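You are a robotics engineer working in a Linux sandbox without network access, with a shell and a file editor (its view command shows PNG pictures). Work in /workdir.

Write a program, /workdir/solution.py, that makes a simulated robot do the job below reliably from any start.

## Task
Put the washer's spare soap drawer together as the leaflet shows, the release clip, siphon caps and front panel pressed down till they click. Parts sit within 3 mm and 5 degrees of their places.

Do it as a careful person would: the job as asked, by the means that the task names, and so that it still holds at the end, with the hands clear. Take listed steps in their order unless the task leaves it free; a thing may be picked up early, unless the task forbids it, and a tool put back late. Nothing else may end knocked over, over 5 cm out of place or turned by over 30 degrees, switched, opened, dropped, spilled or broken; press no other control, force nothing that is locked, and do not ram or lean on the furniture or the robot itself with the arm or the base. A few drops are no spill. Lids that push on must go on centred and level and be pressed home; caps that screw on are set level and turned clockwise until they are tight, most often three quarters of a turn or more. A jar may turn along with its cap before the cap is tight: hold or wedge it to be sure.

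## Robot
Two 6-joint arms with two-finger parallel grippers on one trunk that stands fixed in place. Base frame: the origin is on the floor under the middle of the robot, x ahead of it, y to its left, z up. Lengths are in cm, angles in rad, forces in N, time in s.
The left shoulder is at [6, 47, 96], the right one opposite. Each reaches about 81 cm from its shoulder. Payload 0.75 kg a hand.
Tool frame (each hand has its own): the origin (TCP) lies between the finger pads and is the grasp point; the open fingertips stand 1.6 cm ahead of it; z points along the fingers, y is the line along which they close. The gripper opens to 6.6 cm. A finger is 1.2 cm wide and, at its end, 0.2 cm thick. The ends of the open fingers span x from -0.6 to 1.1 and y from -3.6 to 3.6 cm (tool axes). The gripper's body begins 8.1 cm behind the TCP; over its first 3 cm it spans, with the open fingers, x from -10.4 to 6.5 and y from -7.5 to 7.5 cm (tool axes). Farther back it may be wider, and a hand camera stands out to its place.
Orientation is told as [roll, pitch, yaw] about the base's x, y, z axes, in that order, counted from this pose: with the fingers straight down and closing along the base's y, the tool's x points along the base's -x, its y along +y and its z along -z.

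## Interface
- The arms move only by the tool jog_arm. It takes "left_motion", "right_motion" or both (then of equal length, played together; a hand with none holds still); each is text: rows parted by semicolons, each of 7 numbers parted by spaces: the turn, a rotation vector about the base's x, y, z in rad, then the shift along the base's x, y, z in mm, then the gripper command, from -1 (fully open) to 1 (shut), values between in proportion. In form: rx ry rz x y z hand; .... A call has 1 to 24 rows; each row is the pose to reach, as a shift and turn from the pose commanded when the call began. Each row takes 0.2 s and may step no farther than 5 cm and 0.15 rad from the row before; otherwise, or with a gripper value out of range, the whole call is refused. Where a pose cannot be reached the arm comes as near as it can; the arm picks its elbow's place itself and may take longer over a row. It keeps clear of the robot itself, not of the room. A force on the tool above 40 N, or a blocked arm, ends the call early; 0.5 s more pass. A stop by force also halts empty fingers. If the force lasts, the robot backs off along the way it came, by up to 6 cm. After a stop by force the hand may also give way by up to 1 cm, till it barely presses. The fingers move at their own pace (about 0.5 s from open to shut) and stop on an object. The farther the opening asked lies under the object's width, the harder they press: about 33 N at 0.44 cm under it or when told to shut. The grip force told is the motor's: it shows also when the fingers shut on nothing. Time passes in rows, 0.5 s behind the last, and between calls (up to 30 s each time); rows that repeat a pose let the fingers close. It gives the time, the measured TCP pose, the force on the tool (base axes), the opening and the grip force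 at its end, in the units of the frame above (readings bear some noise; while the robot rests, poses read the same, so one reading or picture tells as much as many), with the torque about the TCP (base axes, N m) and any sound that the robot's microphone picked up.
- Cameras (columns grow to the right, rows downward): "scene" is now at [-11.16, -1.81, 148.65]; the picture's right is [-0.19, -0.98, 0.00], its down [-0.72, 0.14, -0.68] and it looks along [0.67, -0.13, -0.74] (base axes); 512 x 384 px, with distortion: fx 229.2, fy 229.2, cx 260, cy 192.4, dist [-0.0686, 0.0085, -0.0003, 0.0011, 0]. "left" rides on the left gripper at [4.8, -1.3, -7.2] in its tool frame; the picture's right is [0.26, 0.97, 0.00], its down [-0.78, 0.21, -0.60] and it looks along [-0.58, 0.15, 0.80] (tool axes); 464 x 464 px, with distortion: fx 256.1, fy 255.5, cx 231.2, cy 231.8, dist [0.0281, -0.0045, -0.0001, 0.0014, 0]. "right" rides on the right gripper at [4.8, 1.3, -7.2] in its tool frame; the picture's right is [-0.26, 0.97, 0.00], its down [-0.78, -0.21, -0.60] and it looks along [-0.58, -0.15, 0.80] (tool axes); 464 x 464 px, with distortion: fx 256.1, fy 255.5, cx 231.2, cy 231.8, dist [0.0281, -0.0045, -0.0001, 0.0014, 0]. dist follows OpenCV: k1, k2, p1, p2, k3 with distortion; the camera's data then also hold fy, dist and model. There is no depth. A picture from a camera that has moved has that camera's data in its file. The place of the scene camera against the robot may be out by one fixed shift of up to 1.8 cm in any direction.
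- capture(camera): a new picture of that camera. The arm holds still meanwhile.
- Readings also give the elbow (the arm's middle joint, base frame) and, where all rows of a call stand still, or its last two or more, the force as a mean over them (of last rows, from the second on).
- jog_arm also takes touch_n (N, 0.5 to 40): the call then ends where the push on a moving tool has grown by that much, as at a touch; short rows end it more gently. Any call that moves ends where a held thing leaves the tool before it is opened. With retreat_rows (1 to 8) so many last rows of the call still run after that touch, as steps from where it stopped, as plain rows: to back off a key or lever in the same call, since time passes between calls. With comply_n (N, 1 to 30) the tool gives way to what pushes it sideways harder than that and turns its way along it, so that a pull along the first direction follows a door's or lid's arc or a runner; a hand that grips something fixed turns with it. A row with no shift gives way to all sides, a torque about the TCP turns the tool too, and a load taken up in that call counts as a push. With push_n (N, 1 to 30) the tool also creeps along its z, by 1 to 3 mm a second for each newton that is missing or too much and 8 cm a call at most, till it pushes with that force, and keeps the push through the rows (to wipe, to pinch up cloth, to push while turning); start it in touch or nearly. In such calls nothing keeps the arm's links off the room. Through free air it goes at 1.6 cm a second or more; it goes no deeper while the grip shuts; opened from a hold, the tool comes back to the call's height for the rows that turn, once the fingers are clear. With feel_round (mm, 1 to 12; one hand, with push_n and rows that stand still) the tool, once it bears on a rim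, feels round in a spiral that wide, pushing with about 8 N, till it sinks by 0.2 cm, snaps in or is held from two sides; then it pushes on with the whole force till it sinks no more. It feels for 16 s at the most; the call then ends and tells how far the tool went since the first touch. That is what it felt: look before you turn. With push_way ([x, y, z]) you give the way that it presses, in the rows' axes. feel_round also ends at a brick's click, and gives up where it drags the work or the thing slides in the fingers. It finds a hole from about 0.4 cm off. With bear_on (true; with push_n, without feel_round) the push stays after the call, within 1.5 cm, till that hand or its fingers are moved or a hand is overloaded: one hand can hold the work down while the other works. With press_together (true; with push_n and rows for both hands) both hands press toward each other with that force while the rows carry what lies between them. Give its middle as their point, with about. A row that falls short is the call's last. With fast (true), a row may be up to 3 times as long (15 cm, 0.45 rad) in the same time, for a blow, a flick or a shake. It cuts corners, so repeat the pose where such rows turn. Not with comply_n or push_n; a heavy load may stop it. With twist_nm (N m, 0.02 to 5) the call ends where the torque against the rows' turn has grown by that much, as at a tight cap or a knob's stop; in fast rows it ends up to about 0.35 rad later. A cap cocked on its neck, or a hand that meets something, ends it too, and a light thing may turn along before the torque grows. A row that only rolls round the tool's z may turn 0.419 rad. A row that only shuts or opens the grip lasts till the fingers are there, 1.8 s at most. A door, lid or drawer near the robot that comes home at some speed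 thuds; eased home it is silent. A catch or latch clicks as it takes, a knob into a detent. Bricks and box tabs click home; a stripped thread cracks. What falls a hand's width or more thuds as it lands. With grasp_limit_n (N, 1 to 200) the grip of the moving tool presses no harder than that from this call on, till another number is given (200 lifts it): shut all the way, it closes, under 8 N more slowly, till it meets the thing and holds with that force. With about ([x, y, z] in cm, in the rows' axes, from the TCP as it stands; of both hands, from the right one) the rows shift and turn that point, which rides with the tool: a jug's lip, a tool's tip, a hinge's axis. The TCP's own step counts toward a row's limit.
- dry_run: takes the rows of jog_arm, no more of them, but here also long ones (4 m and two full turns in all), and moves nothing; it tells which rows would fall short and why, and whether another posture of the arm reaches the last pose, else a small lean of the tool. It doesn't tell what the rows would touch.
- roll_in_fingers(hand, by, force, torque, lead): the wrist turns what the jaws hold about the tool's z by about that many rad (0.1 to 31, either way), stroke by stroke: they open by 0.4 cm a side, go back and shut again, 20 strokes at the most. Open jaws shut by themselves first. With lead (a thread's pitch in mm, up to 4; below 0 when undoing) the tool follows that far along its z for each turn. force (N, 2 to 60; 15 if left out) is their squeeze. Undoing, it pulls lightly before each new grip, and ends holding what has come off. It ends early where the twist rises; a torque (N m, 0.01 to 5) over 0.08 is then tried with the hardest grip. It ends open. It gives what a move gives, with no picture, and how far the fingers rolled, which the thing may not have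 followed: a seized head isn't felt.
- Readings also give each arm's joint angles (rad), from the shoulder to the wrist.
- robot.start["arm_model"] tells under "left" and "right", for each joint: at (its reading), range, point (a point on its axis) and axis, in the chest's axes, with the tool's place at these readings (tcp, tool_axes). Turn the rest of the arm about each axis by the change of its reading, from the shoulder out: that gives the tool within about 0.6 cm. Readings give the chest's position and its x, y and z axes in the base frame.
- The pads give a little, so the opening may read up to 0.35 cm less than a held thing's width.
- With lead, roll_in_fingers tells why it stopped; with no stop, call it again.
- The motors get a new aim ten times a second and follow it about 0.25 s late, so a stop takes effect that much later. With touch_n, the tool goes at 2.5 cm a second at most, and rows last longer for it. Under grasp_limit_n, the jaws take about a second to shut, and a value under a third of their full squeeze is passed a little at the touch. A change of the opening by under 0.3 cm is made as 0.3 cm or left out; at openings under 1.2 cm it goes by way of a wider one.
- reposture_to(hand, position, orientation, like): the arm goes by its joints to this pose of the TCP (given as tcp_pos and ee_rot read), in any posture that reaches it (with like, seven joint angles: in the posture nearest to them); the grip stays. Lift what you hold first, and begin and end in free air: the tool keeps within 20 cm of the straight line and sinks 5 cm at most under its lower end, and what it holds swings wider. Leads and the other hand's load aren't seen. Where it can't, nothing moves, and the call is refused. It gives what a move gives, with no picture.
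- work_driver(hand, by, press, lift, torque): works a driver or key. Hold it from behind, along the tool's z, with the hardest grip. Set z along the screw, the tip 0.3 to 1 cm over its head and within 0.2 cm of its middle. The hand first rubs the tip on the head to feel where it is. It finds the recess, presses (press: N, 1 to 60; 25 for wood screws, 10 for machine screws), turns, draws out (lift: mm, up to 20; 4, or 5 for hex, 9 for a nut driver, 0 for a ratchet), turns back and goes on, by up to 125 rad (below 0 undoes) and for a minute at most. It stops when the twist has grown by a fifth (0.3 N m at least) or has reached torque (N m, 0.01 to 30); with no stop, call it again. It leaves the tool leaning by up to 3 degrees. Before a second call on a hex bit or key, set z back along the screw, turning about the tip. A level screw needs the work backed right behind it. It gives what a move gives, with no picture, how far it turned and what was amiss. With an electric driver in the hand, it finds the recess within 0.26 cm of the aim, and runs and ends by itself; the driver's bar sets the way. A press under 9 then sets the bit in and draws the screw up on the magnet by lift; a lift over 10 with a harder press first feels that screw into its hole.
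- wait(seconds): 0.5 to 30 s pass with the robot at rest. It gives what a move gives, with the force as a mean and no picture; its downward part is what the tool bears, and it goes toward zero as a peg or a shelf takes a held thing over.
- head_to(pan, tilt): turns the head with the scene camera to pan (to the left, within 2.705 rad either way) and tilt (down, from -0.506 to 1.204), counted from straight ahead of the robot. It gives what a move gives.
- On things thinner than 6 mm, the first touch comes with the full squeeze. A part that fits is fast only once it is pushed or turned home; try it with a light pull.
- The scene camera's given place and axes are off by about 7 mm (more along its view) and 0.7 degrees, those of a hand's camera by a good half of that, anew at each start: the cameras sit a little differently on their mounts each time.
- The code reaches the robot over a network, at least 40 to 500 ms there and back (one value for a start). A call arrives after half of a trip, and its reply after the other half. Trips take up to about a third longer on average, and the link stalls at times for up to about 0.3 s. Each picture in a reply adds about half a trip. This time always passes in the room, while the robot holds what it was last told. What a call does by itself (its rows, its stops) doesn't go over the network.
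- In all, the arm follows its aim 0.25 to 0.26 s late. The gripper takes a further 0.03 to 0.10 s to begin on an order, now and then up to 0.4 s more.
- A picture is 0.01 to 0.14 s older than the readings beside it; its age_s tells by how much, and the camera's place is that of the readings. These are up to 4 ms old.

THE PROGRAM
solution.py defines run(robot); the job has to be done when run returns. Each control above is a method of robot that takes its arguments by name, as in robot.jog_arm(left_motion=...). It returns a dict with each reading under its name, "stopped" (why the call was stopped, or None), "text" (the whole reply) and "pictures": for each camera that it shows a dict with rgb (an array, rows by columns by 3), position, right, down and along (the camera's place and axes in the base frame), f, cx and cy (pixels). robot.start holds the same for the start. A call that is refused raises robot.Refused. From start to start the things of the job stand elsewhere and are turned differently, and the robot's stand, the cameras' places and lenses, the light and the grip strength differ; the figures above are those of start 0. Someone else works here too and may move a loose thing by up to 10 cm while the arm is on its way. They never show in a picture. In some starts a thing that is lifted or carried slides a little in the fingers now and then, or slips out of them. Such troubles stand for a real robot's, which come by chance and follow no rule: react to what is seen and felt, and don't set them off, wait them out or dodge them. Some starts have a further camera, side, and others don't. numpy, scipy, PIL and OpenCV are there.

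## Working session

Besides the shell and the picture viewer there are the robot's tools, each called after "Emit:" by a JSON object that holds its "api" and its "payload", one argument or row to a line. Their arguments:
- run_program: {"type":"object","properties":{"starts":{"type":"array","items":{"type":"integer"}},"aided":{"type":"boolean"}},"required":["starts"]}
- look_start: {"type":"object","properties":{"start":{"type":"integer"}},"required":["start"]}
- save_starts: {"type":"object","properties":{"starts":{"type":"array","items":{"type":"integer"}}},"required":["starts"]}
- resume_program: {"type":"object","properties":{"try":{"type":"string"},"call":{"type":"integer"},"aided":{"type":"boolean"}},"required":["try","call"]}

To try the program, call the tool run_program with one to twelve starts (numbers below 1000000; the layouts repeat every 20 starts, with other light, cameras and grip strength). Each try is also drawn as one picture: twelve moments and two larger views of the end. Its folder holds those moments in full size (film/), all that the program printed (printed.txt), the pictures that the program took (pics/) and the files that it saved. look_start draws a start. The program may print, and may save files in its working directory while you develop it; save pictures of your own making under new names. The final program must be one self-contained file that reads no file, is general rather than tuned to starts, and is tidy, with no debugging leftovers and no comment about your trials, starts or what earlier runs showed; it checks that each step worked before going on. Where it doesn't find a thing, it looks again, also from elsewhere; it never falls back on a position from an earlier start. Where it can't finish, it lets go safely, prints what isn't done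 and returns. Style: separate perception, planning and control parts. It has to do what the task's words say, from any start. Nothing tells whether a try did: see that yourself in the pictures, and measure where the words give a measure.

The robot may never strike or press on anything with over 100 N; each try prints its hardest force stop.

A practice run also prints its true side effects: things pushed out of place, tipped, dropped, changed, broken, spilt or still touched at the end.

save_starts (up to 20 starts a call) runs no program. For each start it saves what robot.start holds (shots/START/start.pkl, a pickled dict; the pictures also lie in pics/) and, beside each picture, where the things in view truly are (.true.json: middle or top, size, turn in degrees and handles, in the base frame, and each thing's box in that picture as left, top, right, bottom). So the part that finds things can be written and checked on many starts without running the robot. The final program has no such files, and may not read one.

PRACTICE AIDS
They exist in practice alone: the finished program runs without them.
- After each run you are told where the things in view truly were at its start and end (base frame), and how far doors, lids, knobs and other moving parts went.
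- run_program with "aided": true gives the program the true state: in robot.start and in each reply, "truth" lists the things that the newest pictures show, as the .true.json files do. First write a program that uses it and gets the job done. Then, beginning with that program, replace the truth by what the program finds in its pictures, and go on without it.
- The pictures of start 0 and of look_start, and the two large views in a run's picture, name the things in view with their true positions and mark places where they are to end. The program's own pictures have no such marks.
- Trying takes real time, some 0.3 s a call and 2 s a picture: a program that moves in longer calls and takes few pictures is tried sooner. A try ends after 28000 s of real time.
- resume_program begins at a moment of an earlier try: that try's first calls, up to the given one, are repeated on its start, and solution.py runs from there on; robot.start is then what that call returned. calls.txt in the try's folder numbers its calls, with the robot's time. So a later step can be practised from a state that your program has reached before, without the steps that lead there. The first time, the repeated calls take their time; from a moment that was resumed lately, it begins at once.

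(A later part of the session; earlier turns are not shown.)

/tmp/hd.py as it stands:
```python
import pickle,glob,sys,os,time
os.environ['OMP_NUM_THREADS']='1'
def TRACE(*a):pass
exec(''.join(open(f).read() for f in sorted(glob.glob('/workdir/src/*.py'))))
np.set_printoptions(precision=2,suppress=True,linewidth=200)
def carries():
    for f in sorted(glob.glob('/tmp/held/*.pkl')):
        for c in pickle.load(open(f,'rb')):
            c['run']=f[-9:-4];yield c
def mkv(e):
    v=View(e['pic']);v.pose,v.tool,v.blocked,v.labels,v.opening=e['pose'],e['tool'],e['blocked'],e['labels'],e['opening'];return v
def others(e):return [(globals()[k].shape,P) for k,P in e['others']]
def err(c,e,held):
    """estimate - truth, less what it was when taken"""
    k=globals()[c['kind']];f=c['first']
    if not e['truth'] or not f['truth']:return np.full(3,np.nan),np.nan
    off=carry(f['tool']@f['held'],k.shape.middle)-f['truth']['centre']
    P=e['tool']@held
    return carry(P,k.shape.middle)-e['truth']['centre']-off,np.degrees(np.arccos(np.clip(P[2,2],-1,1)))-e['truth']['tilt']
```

```bash
cd /workdir; cat src/k_job.py
```

```text
# ======================================================================================
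# The job
# ======================================================================================

OUTWARD = {"left": 1, "right": -1}
FIRM, GENTLE = (14, 24, 34, 50), (6,)               # forces for parts that click, and for the others
SHUT = 0.08                                         # the opening that fingers with nothing between them stay under
PAST_THE_LOAD = np.array([0, -0.5, 1])              # where a camera sees past what its hand holds
# The survey's targets, ahead of the body and out to the hand's own side, and the camera's distance from each.
ROUND_THE_BODY = ((-4, 3, 30), (-14, 14, 26), (2, 16, 26), (-14, 2, 26), (0, 0, 22),
                  (-4, 8, 24), (-6, 0, 26), (-4, 6, 28), (-6, 4, 24), (-3, 3, 26))


class Setback(Exception):
    """A step did not go as planned; the things are looked at anew."""


class Job:
    def __init__(self, robot):
        self.link, self.world = Link(robot), World()
        self.arms = {side: Arm(self.link, side, ArmModel(side, GIVEN_MOUNT[side])) for side in SIDES}
        self.eyes = Eyes(self.link, self.arms, self.world)
        self.busy = set(SIDES)              # the arms that are not parked
        self.arm = self.arms["left"]        # the arm that moved last
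        self.load = self.grip = None        # the part in its hand, and the grasp that it has on it
        self.taken = None                   # the hold with which that part was taken

    @property
    def held(self):
        """The load's pose in the tool's frame."""
        return inverse(self.grip.pose)

    # ---- getting about

    def outline(self, arm):
        """Points on a hand and on what it holds, in the tool's frame."""
        points = hand_points(round(max(arm.opening, arm.asked_opening), 1))
        return np.concatenate([points, carry(self.held, self.load.kind.skin)]) if self.load else points

    def travel(self, arm, goal, parking=False):
        """Takes a hand, with what it holds, over everything to the goal's joint angles."""
        if not parking:
            for side in self.busy - {arm.side}:
                self.park(self.arms[side])
            self.busy.add(arm.side)
        self.arm = arm
        path = arched_path(self.world, arm.model, arm.angles, goal, self.outline(arm), [self.load])
        if path is None:
            raise Setback("there is no free way")
        arm.follow(path, 2.5 if self.load else 3.5)
        if arm.adrift:
            arm.anchor(goal)

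    def park(self, arm):
        self.travel(arm, joint_angles(arm.side, frame((26, 38 * OUTWARD[arm.side], 103), FINGERS_DOWN)), parking=True)
        self.busy.discard(arm.side)

    def lift(self, least=HOVER):
        """Takes the hand straight up till it is clear."""
        height = self.world.lift_needed(carry(self.arm.pose, self.outline(self.arm)), [self.load], least)
        if height:
            self.arm.rise(height)

    def look(self):
        view = self.eyes.look(self.arm)
        if self.load:
            self.load.pose = view.tool @ self.held
        return view

    def look_at(self, target, distance, unlike=(), arms=None, **options):
        """A view of the target from the first arm that can give one, in a list; else an empty list."""
        nearest = sorted(self.arms.values(),
                         key=lambda arm: np.linalg.norm(target - SHOULDER[arm.side]) - 10 * (arm is self.arm))
        for arm in [self.arm] if self.load else arms or nearest:
            points = self.outline(arm) if self.load else hand_points(WIDEST)
            goal = choose_viewpoint(self.world.without([self.load]), arm.model, points, np.array(target, float),
                                    distance, arm.angles, [view.pose for view in unlike],
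                                    PAST_THE_LOAD if self.load else Z, **options)
            if goal is not None:
                arm.asked_opening = 0 if self.load else WIDEST
                with contextlib.suppress(Setback, Stopped):
                    self.travel(arm, goal)
                    return [self.look()]
        return []

    # ---- finding things

    def look_round(self, arm, looks, views):
        """Adds one hand's views from round the body: so many, and more till it has been sighted as often."""
        world, out, enough = self.world, OUTWARD[arm.side], len(self.eyes.sightings) + looks

        def glance(target, distance):
            for view in self.look_at(target, distance, [own for own in views if own.side == arm.side], [arm]):
                self.eyes.note_body(view)
                views.append(view)

        for x, y in ((46, 5 + 4 * out), (42, 20 * out), (50, -5 * out), (32, 0), (52, 28 * out)):
            if world.body.pose is None:
                glance((x, y, world.table), 32)
        if world.body.pose is None:
            raise Setback("the drawer's body is not to be seen")
        for number, (x, y, distance) in enumerate(ROUND_THE_BODY):
            if number < looks or len(self.eyes.sightings) < enough:
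                glance(world.body.middle + (x, y * out, 0), distance)

    def survey(self):
        """Each hand looks at the body and round it. The first then looks again, so that both
        have seen it at one place even if someone moves it meanwhile."""
        views = []
        for side, looks in (("left", 6), ("right", 6), ("left", 2)):
            self.look_round(self.arms[side], looks, views)
        self.eyes.calibrate(views)
        self.eyes.find_parts(views, CERTAIN, remap=True)
        self.search_parts(12, views, remap=True)

    def search_body(self):
        world, views = self.world, []
        for x, y, distance in ((-3, 0, 27), (0, 0, 32), (-4, 9, 28), (-4, -9, 28), (-12, 0, 28), (3, 0, 24)):
            if world.body_in_doubt:
                for view in self.look_at(world.body.middle + (x, y, 0), distance, views):
                    self.eyes.find_body(view)
                    views.append(view)
                    TRACE("body search", world.body_in_doubt, world.body.pose[:3, 3])
        if world.body_in_doubt:
            raise Setback("the drawer's body is not to be seen")

    def search_parts(self, looks, views=(), remap=False):
        """Looks, each time where least has been seen, till all parts are found: first round the
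        place where one was, then all over the table. A doubtful find counts only after many looks."""
        world, views = self.world, list(views)
        for number in range(looks):
            missing = [part for part in world.parts if part.pose is None]
            if not missing:
                return
            spot = least_seen(world, views, missing[0].last_seen if number < 6 else None)
            TRACE("search", [part.name for part in missing], spot)
            views += self.look_at(spot, 22, views[-2:], elevations=(1.15, 1.4)) or self.look_at(spot, 26, views[-2:])
            if len(views) > 2:
                self.eyes.find_parts(views, np.interp(number, (2, 11), (CERTAIN, SURE)), remap)

    # ---- taking and placing

    def hover(self, thing, hold):
        """Goes above a hold, and makes sure that the thing stands as it was planned with."""
        arm, world = self.arms[hold.side], self.world
        arm.asked_opening = hold.opening
        self.travel(arm, arm.reach(shifted(hold.tool, HOVER * Z)))
        view = self.look()
        there = thing is world.body or self.eyes.confirm(thing, view)
        self.eyes.review(view, thing)
        if thing is world.body:
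            self.eyes.track_body(view)
        if not there:
            thing.lose()
            raise Setback(f"the {thing.name} is no longer there")
        shift, angle = thing.kind.gap(thing.pose, hold.pose)
        if shift > 0.6 or angle > 0.15 or world.body_in_doubt:
            raise Setback(f"things stand otherwise at the {thing.name}")

    def close_on(self, thing, hold):
        """From above a hold, goes down and shuts the fingers on a thing. Returns whether they hold something."""
        arm = self.arm
        thing.pose = thing.pose @ hold.twin
        tool = thing.pose @ hold.grasp.pose
        arm.settle(shifted(tool, HOVER * Z), Gauge(PINCH, (0.15, 0.15, 0.4)))
        miss = arm.lower(tool, PINCH)
        if miss[2] < 0.5:
            arm.set_opening(0)
        TRACE("  grasp", miss, "opening", arm.opening, hold.grasp.width)
        return miss[2] < 0.5 and arm.opening > SHUT

    def pick(self, part, hold):
        self.hover(part, hold)
        if self.close_on(part, hold) and abs(self.arm.opening - hold.grasp.width + 0.1) < 0.35:
            view = self.look()
            fit = self.eyes.refit(part, view, part.pose)[1]
            TRACE("  taken", round(fit.share, 2), carry(fit.pose - part.pose, part.kind.shape.middle))
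            if fit.share > 0.25 or fit.shown < 30:      # a hidden part is seen once it is lifted
                self.load, self.grip, self.taken = part, Grasp(inverse(fit.pose) @ view.tool, hold.grasp.width), hold
                part.views = []
                return self.lift()
        part.failed_holds.append(hold)
        self.let_go(hold.opening)
        part.lose()
        raise Setback(f"the {part.name} is not in the fingers")

    def let_go(self, opening, rise=HOVER):
        self.load = None
        self.arm.set_opening(opening)
        self.lift(rise)

    def look_at_load(self):
        """A view in which the load's pose in the fingers has been found anew."""
        view, part = self.look(), self.load
        held = self.eyes.track_held(part, view, self.held)
        if held is None or self.arm.opening < self.grip.width - 0.5:
            raise Setback(f"the {part.name} is not seen in the fingers")
        self.grip, part.pose = Grasp(inverse(held), self.grip.width), view.tool @ held
        return view

    def set_down(self, hold):
        arm, part = self.arm, self.load

        def tool(height):
            return shifted(hold.pose @ hold.twin, height * Z) @ self.grip.pose

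        self.travel(arm, arm.reach(tool(HOVER)))
        self.eyes.review(self.look_at_load(), part)
        middle = carry(self.held, part.kind.shape.middle)
        arm.settle(tool(1.2), Gauge(middle, (0.25, 0.25, 0.4)))
        arm.lower(tool(-0.1), middle)
        TRACE("  down", carry(arm.pose - tool(-0.1), middle))
        arm.relax()
        part.pose = part.kind.rested(arm.pose @ self.held, self.world.table)
        part.set_downs += 1
        self.let_go(hold.opening)

    def insert(self, seat, hold):
        """Lines the load up over its seat by eye, lowers it and presses it home."""
        arm, part, world = self.arm, self.load, self.world

        def tool(offset):
            return world.home(seat) @ frame(offset) @ hold.twin @ self.grip.pose

        def gauge():
            return Gauge(carry(self.held, part.kind.ends), seat.play, world.body.pose[:3, :3])

        def look():
            if not self.eyes.track_body(self.look_at_load()):
                raise Setback("the drawer's body is no longer there")
            TRACE("  miss", (inverse(world.home(seat)) @ part.pose)[:3, 3], np.degrees(turn_of(inverse(world.home(seat)) @ part.pose @ inverse(hold.twin))))

        def height():
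            return (part.pose - world.home(seat))[2, 3]

        self.travel(arm, arm.reach(tool((seat.guided + 2.5) * Z)))
        look()
        clicks = self.link.clicks
        for aside in np.outer((1, 1, 1.8, 0.3), seat.aside):
            for _ in range(4):
                mouth = aside + (seat.guided + 0.45) * Z
                arm.settle(tool(mouth), gauge())
                look()
                if gauge().misfit(arm.pose, tool(mouth)) < 1.4 or height() < seat.guided - 0.1:
                    break
            hold = Hold(arm.side, self.grip, world.home(seat), hold.twin)
            if np.isinf(room_at_seat(world.clearance_without(part), world.table, hold, seat, margin=0.03)):
                raise Setback(f"the {part.name} sits askew in the fingers")
            arm.lower(tool(aside + (hold.drop + 0.15) * Z), self.held[:3, 3])
            arm.relax()
            with contextlib.suppress(Setback):      # a poor view is no reason to pull the part out again
                look()
            if height() < max(seat.entered, hold.drop + 0.5) or self.link.clicks > clicks:
                break
            TRACE("  blocked")
            arm.rise(seat.guided + 1 - height())
        else:
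            raise Setback(f"the {part.name} does not go in")
        part.clicked = self.link.clicks > clicks
        if not hold.drop and not part.clicked:
            part.clicked = arm.press(self.held[:3, 3], FIRM if part.kind.clicks else GENTLE, height() + 0.8)
        part.seat, part.pose = seat, world.home(seat)
        TRACE("  clicked", part.clicked, "drop", hold.drop)
        self.let_go(self.grip.loose, max(HOVER, seat.guided + 1 - hold.drop))

    def move(self, part, holds, seat=None):
        """Carries out the first two holds of a chain."""
        TRACE(part.name, [(hold.side[0], round(57.3 * tilt(hold.tool)), hold.grasp.width) for hold in holds], "t", self.link.reply["time_s"])
        self.pick(part, holds[0])
        if seat and len(holds) == 2:
            self.insert(seat, holds[1])
        else:
            self.set_down(holds[1])

    # ---- making room

    def put_aside(self, part, keep_out):
        holds, _ = Transfer(self.world, self.eyes.models, part, keep_out=keep_out).plan()
        if not holds:
            raise Setback(f"there is no room for the {part.name}")
        self.move(part, holds)

    def slide(self, slide):
        """Clears the way, or if it is clear draws a thing over the table."""
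        world, thing = self.world, slide.thing
        TRACE("slide", thing.name, (slide.poses[-1] - slide.poses[0])[:2, 3], np.degrees(gap(slide.poses[-1], slide.poses[0])[1]).round())
        if slide.blockers:
            return self.put_aside(slide.blockers[0], slide.distance)
        self.hover(thing, slide.hold)
        arm = self.arm
        try:
            if self.close_on(thing, slide.hold):
                grasp = inverse(thing.pose) @ arm.pose
                arm.follow([arm.reach(pose @ grasp) for pose in slide.poses], 0.8)
                arm.relax()
                world.move(thing, thing.kind.rested(arm.pose @ inverse(grasp), world.table))
        finally:
            world.doubt(thing)
            self.let_go(slide.hold.opening)

    def make_room(self, part):
        """For a part that the hands do not get at: moves what hinders them, or the part itself."""
        world, models = self.world, self.eyes.models
        hand, slide = room_wanted(world, models, part), None
        if hand is not None:
            for other in world.loose:
                if other is not part and other.kind.shape.clearance(carry(inverse(other.pose), hand), 2) < 1:
                    return self.put_aside(other, lambda points: np.linalg.norm(points - part.middle[:2], axis=-1) - 9)
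            if world.clearance(hand, [part]) < 1:
                slide = plan_slide(world, models, hand)
        slide = slide or plan_drag(world, models, part)
        if not slide:
            part.lose()
            raise Setback(f"no hand gets at the {part.name}")
        self.slide(slide)

    # ---- checking

    def seen_at_home(self, part, views):
        """Whether the views show a part at home; None if they do not show it in its seat at all."""
        found = self.eyes.seating(part, views) if views else None
        if found is None:
            part.at_home = False
            return None
        shift, angle = part.kind.gap(found, frame())
        TRACE("  seating", part.name, found[:3, 3], round(np.degrees(angle), 1))
        part.at_home = shift < 0.25 and angle < 0.06
        part.pose = self.world.home(part.seat) @ (frame() if part.at_home else found)
        return part.at_home

    def check_seating(self, part):
        """Whether a part sits at home, seen from where the hand is and then from elsewhere."""
        world, views = self.world, []
        for attempt in range(3):
            target = carry(world.home(part.seat), part.kind.shape.middle + 2 * Z)
            if attempt:
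                new = self.look_at(target, 17, views, elevations=(0.7, 0.95), without=[part, world.body])
            else:
                new = [self.look()]
            views += [view for view in new if self.eyes.track_body(view)]
            at_home = self.seen_at_home(part, views)
            if at_home:
                return True
        if world.body_in_doubt:
            raise Setback("the drawer's body is no longer there")
        if at_home is None and not part.clicked:
            part.lose()
            raise Setback(f"the {part.name} is not in its seat")
        return False

    def press_home(self, part):
        """Presses a part down with the shut fingers."""
        world = self.world
        choice = choose_press(world, self.eyes.models, part)
        if choice is None:
            return
        arm, before = self.arms[choice[0]], world.body.pose
        arm.asked_opening = 0
        self.travel(arm, arm.reach(shifted(choice[1], HOVER * Z)))
        if not self.eyes.track_body(self.look()):
            raise Setback("the drawer's body is no longer there")
        tool = world.body.pose @ inverse(before) @ choice[1]
        arm.settle(shifted(tool, 1.2 * Z), Gauge(TIP, (0.08, 0.08, 0.3)))
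        height = (part.pose - world.home(part.seat))[2, 3]
        arm.lower(shifted(tool, -height * Z), TIP)
        forces = FIRM[:2] if part.clicked else FIRM if part.kind.clicks else GENTLE
        part.clicked |= arm.press(TIP, forces, carry(arm.pose - tool, TIP)[2] + height + 0.8)
        TRACE("  fingertip", carry(arm.pose - tool, TIP), "clicked", part.clicked)
        self.lift()

    def secure(self, part):
        """Sees to it that a part in its seat is home. One that stays high is to be put in anew."""
        for presses_left in (2, 1, 0):
            seated = self.check_seating(part)
            if self.world.is_filled(part.seat) or ((seated or part.clicked) and not presses_left):
                return
            if presses_left:
                self.press_home(part)
        part.seat, part.at_home = None, False
        raise Setback(f"the {part.name} stays above its seat")

    def inspect(self):
        """Looks the whole drawer over. Returns the seats whose parts are not seen at home."""
        world, views = self.world, []
        for target in ((0, -7, 5), (3, -3, 5), (-2, 4, 3)):
            new = self.look_at(carry(world.body.pose, target), 22, views, elevations=(0.95, 1.2), without=world.drawer)
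            views += [view for view in new if self.eyes.track_body(view)]
        return [seat for seat in SEATS if not self.seen_at_home(world.occupant(seat), views)]

    # ---- the leaflet's steps

    def recover(self, seat=None):
        """Gets the hand clear and empty after a setback. A part that has left the fingers
        above its seat is looked for there first."""
        arm, part = self.arm, self.load
        if part and arm.opening < max(self.grip.width - 0.5, SHUT):
            part.pose, self.load = arm.pose @ self.held, None
            if seat and seat.kind is part.kind and np.linalg.norm((part.pose - self.world.home(seat))[:2, 3]) < 1.5:
                part.seat, part.pose = seat, self.world.home(seat)
            else:
                part.lose()
        self.lift(0)
        with contextlib.suppress(Setback):
            self.search_body()
        if self.load:
            part.pose = arm.pose @ self.held
            part.failed_holds.append(self.taken)
            holds, _ = Transfer(self.world, self.eyes.models, part, grip=(arm.side, self.grip)).plan()
            self.set_down(holds[1] if holds else self.taken)

    def advance(self, seat):
        """Does the next thing towards filling a seat."""
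        world = self.world
        self.search_body()
        self.search_parts(4 if any(part.kind is seat.kind for part in world.loose) else 12)
        slide = plan_slide(world, self.eyes.models)
        if slide:
            return self.slide(slide)
        plans = [(part, *Transfer(world, self.eyes.models, part, seat).plan())
                 for part in world.loose if part.kind is seat.kind]
        if not plans:
            raise Setback(f"no {seat.name} is to be seen")
        part, holds, _ = min(plans, key=lambda plan: plan[2])
        if holds:
            self.move(part, holds, seat)
        else:
            self.make_room(part)

    def fill(self, seat):
        """Works at one of the leaflet's steps till its part is home."""
        setbacks, shaken = 0, False
        for _ in range(30):
            try:
                if shaken:
                    self.recover(seat)
                    shaken = False
                if self.world.occupant(seat):
                    return self.secure(self.world.occupant(seat))
                self.advance(seat)
            except (Setback, Stopped) as trouble:
                print(f"{seat.name}: {trouble}")
                setbacks, shaken = setbacks + 1, True
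                if setbacks > 10:
                    break
        raise Setback(f"the {seat.name} could not be put in")

    def withdraw(self):
        """Puts down what is still held, and takes both hands away."""
        with contextlib.suppress(Setback, Stopped):
            if self.load:
                self.recover()
        for arm in sorted(self.arms.values(), key=lambda arm: arm is not self.arm):
            with contextlib.suppress(Setback, Stopped):
                self.park(arm)


def run(robot):
    job = Job(robot)
    try:
        job.survey()
        for seat in SEATS:
            job.fill(seat)
        for seat in job.inspect():
            job.fill(seat)
    except (Setback, Stopped) as trouble:
        print(f"Stopping: {trouble}.")
    job.withdraw()
    unfinished = [seat.name for seat in SEATS if not job.world.is_filled(seat)]
    print(f"Not done, or not made sure of: {', '.join(unfinished)}." if unfinished else "The drawer is put together.")
```

```bash
cd /workdir; cat src/d_view.py; cat tools/hd.py; cat tools/dumpheld.py; ls /tmp/u12* /tmp/*.py | tail -30
```

```text
# ======================================================================================
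# Perception: pictures, and fitting shapes to their edges
# ======================================================================================

class View:
    """One picture. `pose` is the best knowledge of the camera's place in the base frame."""

    def __init__(self, picture):
        self.rgb = picture["rgb"].astype(np.float32)
        self.height, self.width = self.rgb.shape[:2]
        self.focal = np.array([picture["f"], picture.get("fy", picture["f"])])
        self.centre = np.array([picture["cx"], picture["cy"]])
        self.lens = np.array(picture.get("dist", np.zeros(5)), float)
        axes = np.array([picture["right"], picture["down"], picture["along"]]).T
        self.pose = frame(picture["position"], Rotation.from_matrix(axes).as_matrix())
        self.blocked = np.zeros((self.height, self.width), bool)
        smooth = cv2.GaussianBlur(self.rgb, (0, 0), 0.6)
        level = cv2.GaussianBlur(self.rgb.mean(axis=2), (0, 0), 8)[..., None]
        self.slopes = [cv2.Scharr(smooth, -1, *order) / 32 / (0.35 * np.sqrt(level + 10))
                       for order in ((1, 0), (0, 1))]

    def pixels(self, points):
        """Pixels of points that are given in the camera's frame."""
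        flat = np.clip(points[:, :2] / np.maximum(points[:, 2:], 0.1), -1.8, 1.8)
        k1, k2, p1, p2, k3 = self.lens
        x, y = flat.T
        r2 = x * x + y * y
        skew = np.c_[2 * p1 * x * y + p2 * (r2 + 2 * x * x), p1 * (r2 + 2 * y * y) + 2 * p2 * x * y]
        return (flat * (1 + r2 * (k1 + r2 * (k2 + r2 * k3)))[:, None] + skew) * self.focal + self.centre

    def rays(self, pixels):
        """Directions, in the camera's frame, in which pixels look."""
        matrix = np.array([[self.focal[0], 0, self.centre[0]], [0, self.focal[1], self.centre[1]], [0, 0, 1]])
        flat = cv2.undistortPoints(np.array(pixels, float).reshape(-1, 1, 2), matrix, self.lens)[:, 0]
        return np.c_[flat, np.ones(len(flat))]

    def shows(self, pixels, margin=3):
        inside = np.all((pixels > margin) & (pixels < np.array([self.width, self.height]) - 1 - margin), axis=1)
        cells = np.round(pixels * inside[:, None]).astype(int)
        return inside & ~self.blocked[cells[:, 1], cells[:, 0]]

    def sample(self, image, pixels, mode=cv2.INTER_LINEAR):
        return cv2.remap(image, pixels.astype(np.float32), None, mode, borderMode=cv2.BORDER_REPLICATE)

    def edge_peaks(self, pixels, normals, signs, reach, keep=4):
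        """The strongest edges across each pixel, as offsets and as weights from 0 to 1.
        Where a sign is given, only edges that get paler that way count."""
        steps = np.arange(-reach - 1, reach + 2)
        along = np.c_[-normals[:, 1], normals[:, 0]]
        grid = pixels[:, None] + steps[:, None] * normals[:, None]
        gx, gy = (sum(self.sample(slope, grid + side * along[:, None], cv2.INTER_CUBIC) for side in (-1.3, 0, 1.3)) / 3
                  for slope in self.slopes)
        across = gx * normals[:, :1, None] + gy * normals[:, 1:, None]
        askew = np.linalg.norm(gx * along[:, :1, None] + gy * along[:, 1:, None], axis=2)
        signed = across @ (1.0, 0.35, 0.35) * signs[:, None]
        strength = np.where(signs[:, None] == 0, np.linalg.norm(across, axis=2), signed)
        before, here, after = strength[:, :-2], strength[:, 1:-1], strength[:, 2:]
        offsets = steps[1:-1] + 0.5 * (before - after) / np.minimum(before + after - 2 * here, -1e-6)
        clean = np.where((here > before) & (here >= after), np.maximum(here - askew[:, 1:-1], 0), 0)
        best = np.argsort(-clean, axis=1)[:, :keep]
        clean = np.take_along_axis(clean, best, 1)
        return np.where(clean > 0, np.take_along_axis(offsets, best, 1), 0), clean ** 2 / (clean ** 2 + 1.5 ** 2)


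def seen_edges(view, shape, pose, others=()):
    """The edge points of a shape that a view shows: their places in the base frame, their
    pixels, normals in the picture, signs, and each pixel's move along its normal per cm."""
    to_camera = inverse(view.pose) @ pose
    eye = inverse(to_camera)[:3, 3]
    points, tangents, pale = shape.edges(eye)
    near = carry(to_camera, points)
    pixels = view.pixels(near)
    keep = np.flatnonzero((near[:, 2] > 1) & view.shows(pixels))
    keep = keep[~shape.hides(points[keep], eye)]
    for other, other_pose in others:
        to_other = inverse(other_pose) @ pose
        keep = keep[~other.hides(carry(to_other, points[keep]), carry(to_other, eye), slack=-0.08)]
    near, pixels = near[keep], pixels[keep]
    moves = np.stack([view.pixels(near + 0.01 * axis) - pixels for axis in np.eye(3)], axis=2) / 0.01
    along = np.einsum("nij,nj->ni", moves, tangents[keep] @ to_camera[:3, :3].T)
    normals = unit(np.c_[-along[:, 1], along[:, 0]])
    rates = np.einsum("ni,nij->nj", normals, moves) @ view.pose[:3, :3].T
    signs = np.sign(np.einsum("nj,nj->n", rates, pale[keep] @ pose[:3, :3].T))
    return carry(pose, points[keep]), pixels, normals, signs, rates


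class Fit:
    """A fitted pose, how many of its edge points are in sight, and how many lie on an edge.
    worth: how much of the picture's edges each point stands for."""

    def __init__(self, pose, on_edge=np.zeros(0), rates=np.zeros((0, 3)), worth=np.zeros(0)):
        self.pose, self.shown, self.count = pose, len(on_edge), on_edge.sum()
        self.share = self.count / max(self.shown, 1)
        self.on_edge, self.rates, self.worth = on_edge, rates, worth

    def support(self, way=None):
        """How much of the picture's edges bears the fit out; given a way, of those that would tell a shift along it."""
        telling = 1 if way is None else 0.05 + (unit(self.rates) @ way) ** 2
        return (self.worth * telling) @ (self.on_edge - 0.2)

    def weakest_share(self):
        """The share among the points that would tell a shift, along the level way where it is least."""
        ways = np.radians(range(0, 180, 15))
        telling = (unit(self.rates[:, :2]) @ (np.cos(ways), np.sin(ways))) ** 4
        return np.min((self.on_edge @ telling + 3) / (telling.sum(axis=0) + 6))


def fit_shape(views, shape, start, leeway, about=None, others=(), reaches=(8, 4, 2, 2), riders=()):
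    """Moves a shape from its start pose onto the edges in the views. leeway: how far it is
    expected to turn about and shift along the axes of the frame `about` (its own, if none);
    others: shapes that may hide it; riders: shapes that move with it, posed in its frame."""
    about = start if about is None else about
    prior = np.diag(1 / np.square(leeway))
    change, result = np.zeros(6), Fit(start)
    for reach in reaches:
        rows, offsets, weights, worth = [], [], [], []
        group = [(shape, result.pose)] + [(rider, result.pose @ offset) for rider, offset in riders]
        for view, member in itertools.product(views, group):
            hiding = [fellow for fellow in group if fellow is not member] + list(others)
            points, pixels, normals, signs, rates = seen_edges(view, *member, hiding)
            if len(points):
                local = rates @ about[:3, :3]
                rows.append(np.c_[np.cross(carry(inverse(about), points) - change[3:], local), local])
                for pile, new in zip((offsets, weights), view.edge_peaks(pixels, normals, signs, reach)):
                    pile.append(new)
                _, cell, crowd = np.unique(np.round(pixels / 4) @ (1, 1000), return_inverse=True, return_counts=True)
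                worth.append(1 / crowd[cell])
        if sum(map(len, rows)) < 8:
            return Fit(start)
        rows, offsets, weights = map(np.concatenate, (rows, offsets, weights))
        step = np.zeros(6)
        for width in np.geomspace(0.6 * reach, max(0.6, 0.2 * reach), 8):
            match = weights * np.exp(-0.5 * ((offsets - (rows @ step)[:, None]) / width) ** 2)
            match /= (match.sum(axis=1, keepdims=True) + 0.25) * (2 * width) ** 2
            step = np.linalg.solve(rows.T * match.sum(axis=1) @ rows + prior,
                                   rows.T @ (match * offsets).sum(axis=1) - prior @ change)
        change = np.r_[turn_of(turn(step[:3]) @ turn(change[:3])), change[3:] + step[3:]]
        on_edge = (weights * np.exp(-0.5 * ((offsets - (rows @ step)[:, None]) / 0.8) ** 2)).max(axis=1)
        pose = about @ turn(change[:3], change[3:]) @ inverse(about) @ start
        result = Fit(pose, on_edge, rows[:, 3:], np.concatenate(worth))
    return result


"""offline experiments on track_held: from hd import *; for run,d,view,kind,others in cases(glob)"""
import os;os.environ['OMP_NUM_THREADS']='1'
import glob,pickle,numpy as np,time,sys
ns={'TRACE':lambda *a:None};exec(''.join(open(f).read() for f in sorted(glob.glob('/workdir/src/*.py'))),ns)
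globals().update({k:v for k,v in ns.items() if not k.startswith('__')})
np.set_printoptions(precision=2,suppress=True,linewidth=200)
KIND={t.name:t.kind for t in World().things}
def cases(files):
    for f in files:
        for d in pickle.load(open(f,'rb')):
            v=View(d['pic']);v.pose,v.tool,v.labels=d['pose'],d['tool'],d['labels']
            v.blocked=np.unpackbits(d['blocked'])[:v.height*v.width].reshape(v.height,v.width)>0
            yield os.path.basename(f)[:-4],d,v,KIND[d['name']],[(KIND[n].shape,p) for n,p in d['others']]
"""dumpheld.py run : saves the inputs of each track_held call to /tmp/hd"""
import sys;sys.path.insert(0,'/workdir/tools')
from rp import *
NAME={'detergent gate':'liquid detergent gate','front panel':'drawer front panel'}
D=[]
def patch(ns):
    E=ns['Eyes'];f=E.track_held;carry=ns['carry']
    def th(s,part,view,held):
        out=f(s,part,view,held);fk=ns['fake']
        T=fk.log[fk.i][2].get('truth') or []
        c=[t for t in T if t['name']==NAME.get(part.name,part.name)]
        a=carry(view.tool@held,part.kind.shape.middle)
        c=min(c,key=lambda t:np.linalg.norm(np.array(t['centre'])-a)) if c else None
        D.append(dict(i=fk.i,name=part.name,pic=fk.log[fk.i][2]['pictures'][view.side],pose=view.pose,tool=view.tool,blocked=np.packbits(view.blocked),held=held,out=out,truth=c,
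             others=[(t.name,t.pose) for t in s.world.things if t.pose is not None and t is not part],labels=view.labels))
        return out
    E.track_held=th
replay(sys.argv[1],patch)
pickle.dump(D,open('/tmp/hd/'+sys.argv[1]+'.pkl','wb'))
/tmp/t35.py
/tmp/t4.py
/tmp/t40.py
/tmp/t41.py
/tmp/t42.py
/tmp/t43.py
/tmp/t44.py
/tmp/t5.py
/tmp/t6.py
/tmp/t7.py
/tmp/t8.py
/tmp/t9.py
/tmp/u1.py
/tmp/u10.py
/tmp/u11.py
/tmp/u12.py
/tmp/u12.py
/tmp/u12_0.pkl
/tmp/u12_1.pkl
/tmp/u2.py
/tmp/u3.py
/tmp/u4.py
/tmp/u5.py
/tmp/u6.py
/tmp/u7.py
/tmp/u8.py
/tmp/u9.py
/tmp/z.py
/tmp/z2.py
/tmp/z3.py
```

```bash
cd /workdir; cat /tmp/u12.py 2>/dev/null || (ls tools; grep -l u12 tools/*.py /tmp/*.py)
```

```text
import sys;sys.path.insert(0,'/workdir/tools')
from hd import *
R=[]
for run,d,view,kind,others in cases(sorted(glob.glob('/tmp/hd/*.pkl'))[int(sys.argv[1])::2]):
    held=d['held'];pinch=view.tool@frame(PINCH);down=unit(view.tool[2,:3]*(-1,0,-1));side=np.cross(Y,down)
    F=[]
    for a in np.arange(-0.6,0.61,0.15):
        for w in np.arange(-0.45,1.6,0.15):
            if abs(a)>0.31+0.3*max(w,0):continue
            fit=fit_shape([view],kind.shape,view.tool@shifted(held,w*down+a*side),[0.02,0.02,0.02,0.05,0.04,0.05],pinch,others,(3,2,2))
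            h=inverse(view.tool)@fit.pose;m=carry(inverse(held),PINCH);dd=carry(h-held,m)
            F.append((w,a,dd@down,dd@side,fit.share,fit.support(),fit.support(down),fit.support(side),fit.support(view.tool[:3,:3]@down),fit.support(view.tool[:3,:3]@side),*carry(fit.pose,kind.shape.middle)))
    R.append((run,d['i'],d['name'],d['truth'],d['others'][0][1],None if d['out'] is None else carry(view.tool@d['out'],kind.shape.middle),np.array(F)))
pickle.dump(R,open(f'/tmp/u12_{sys.argv[1]}.pkl','wb'))
```

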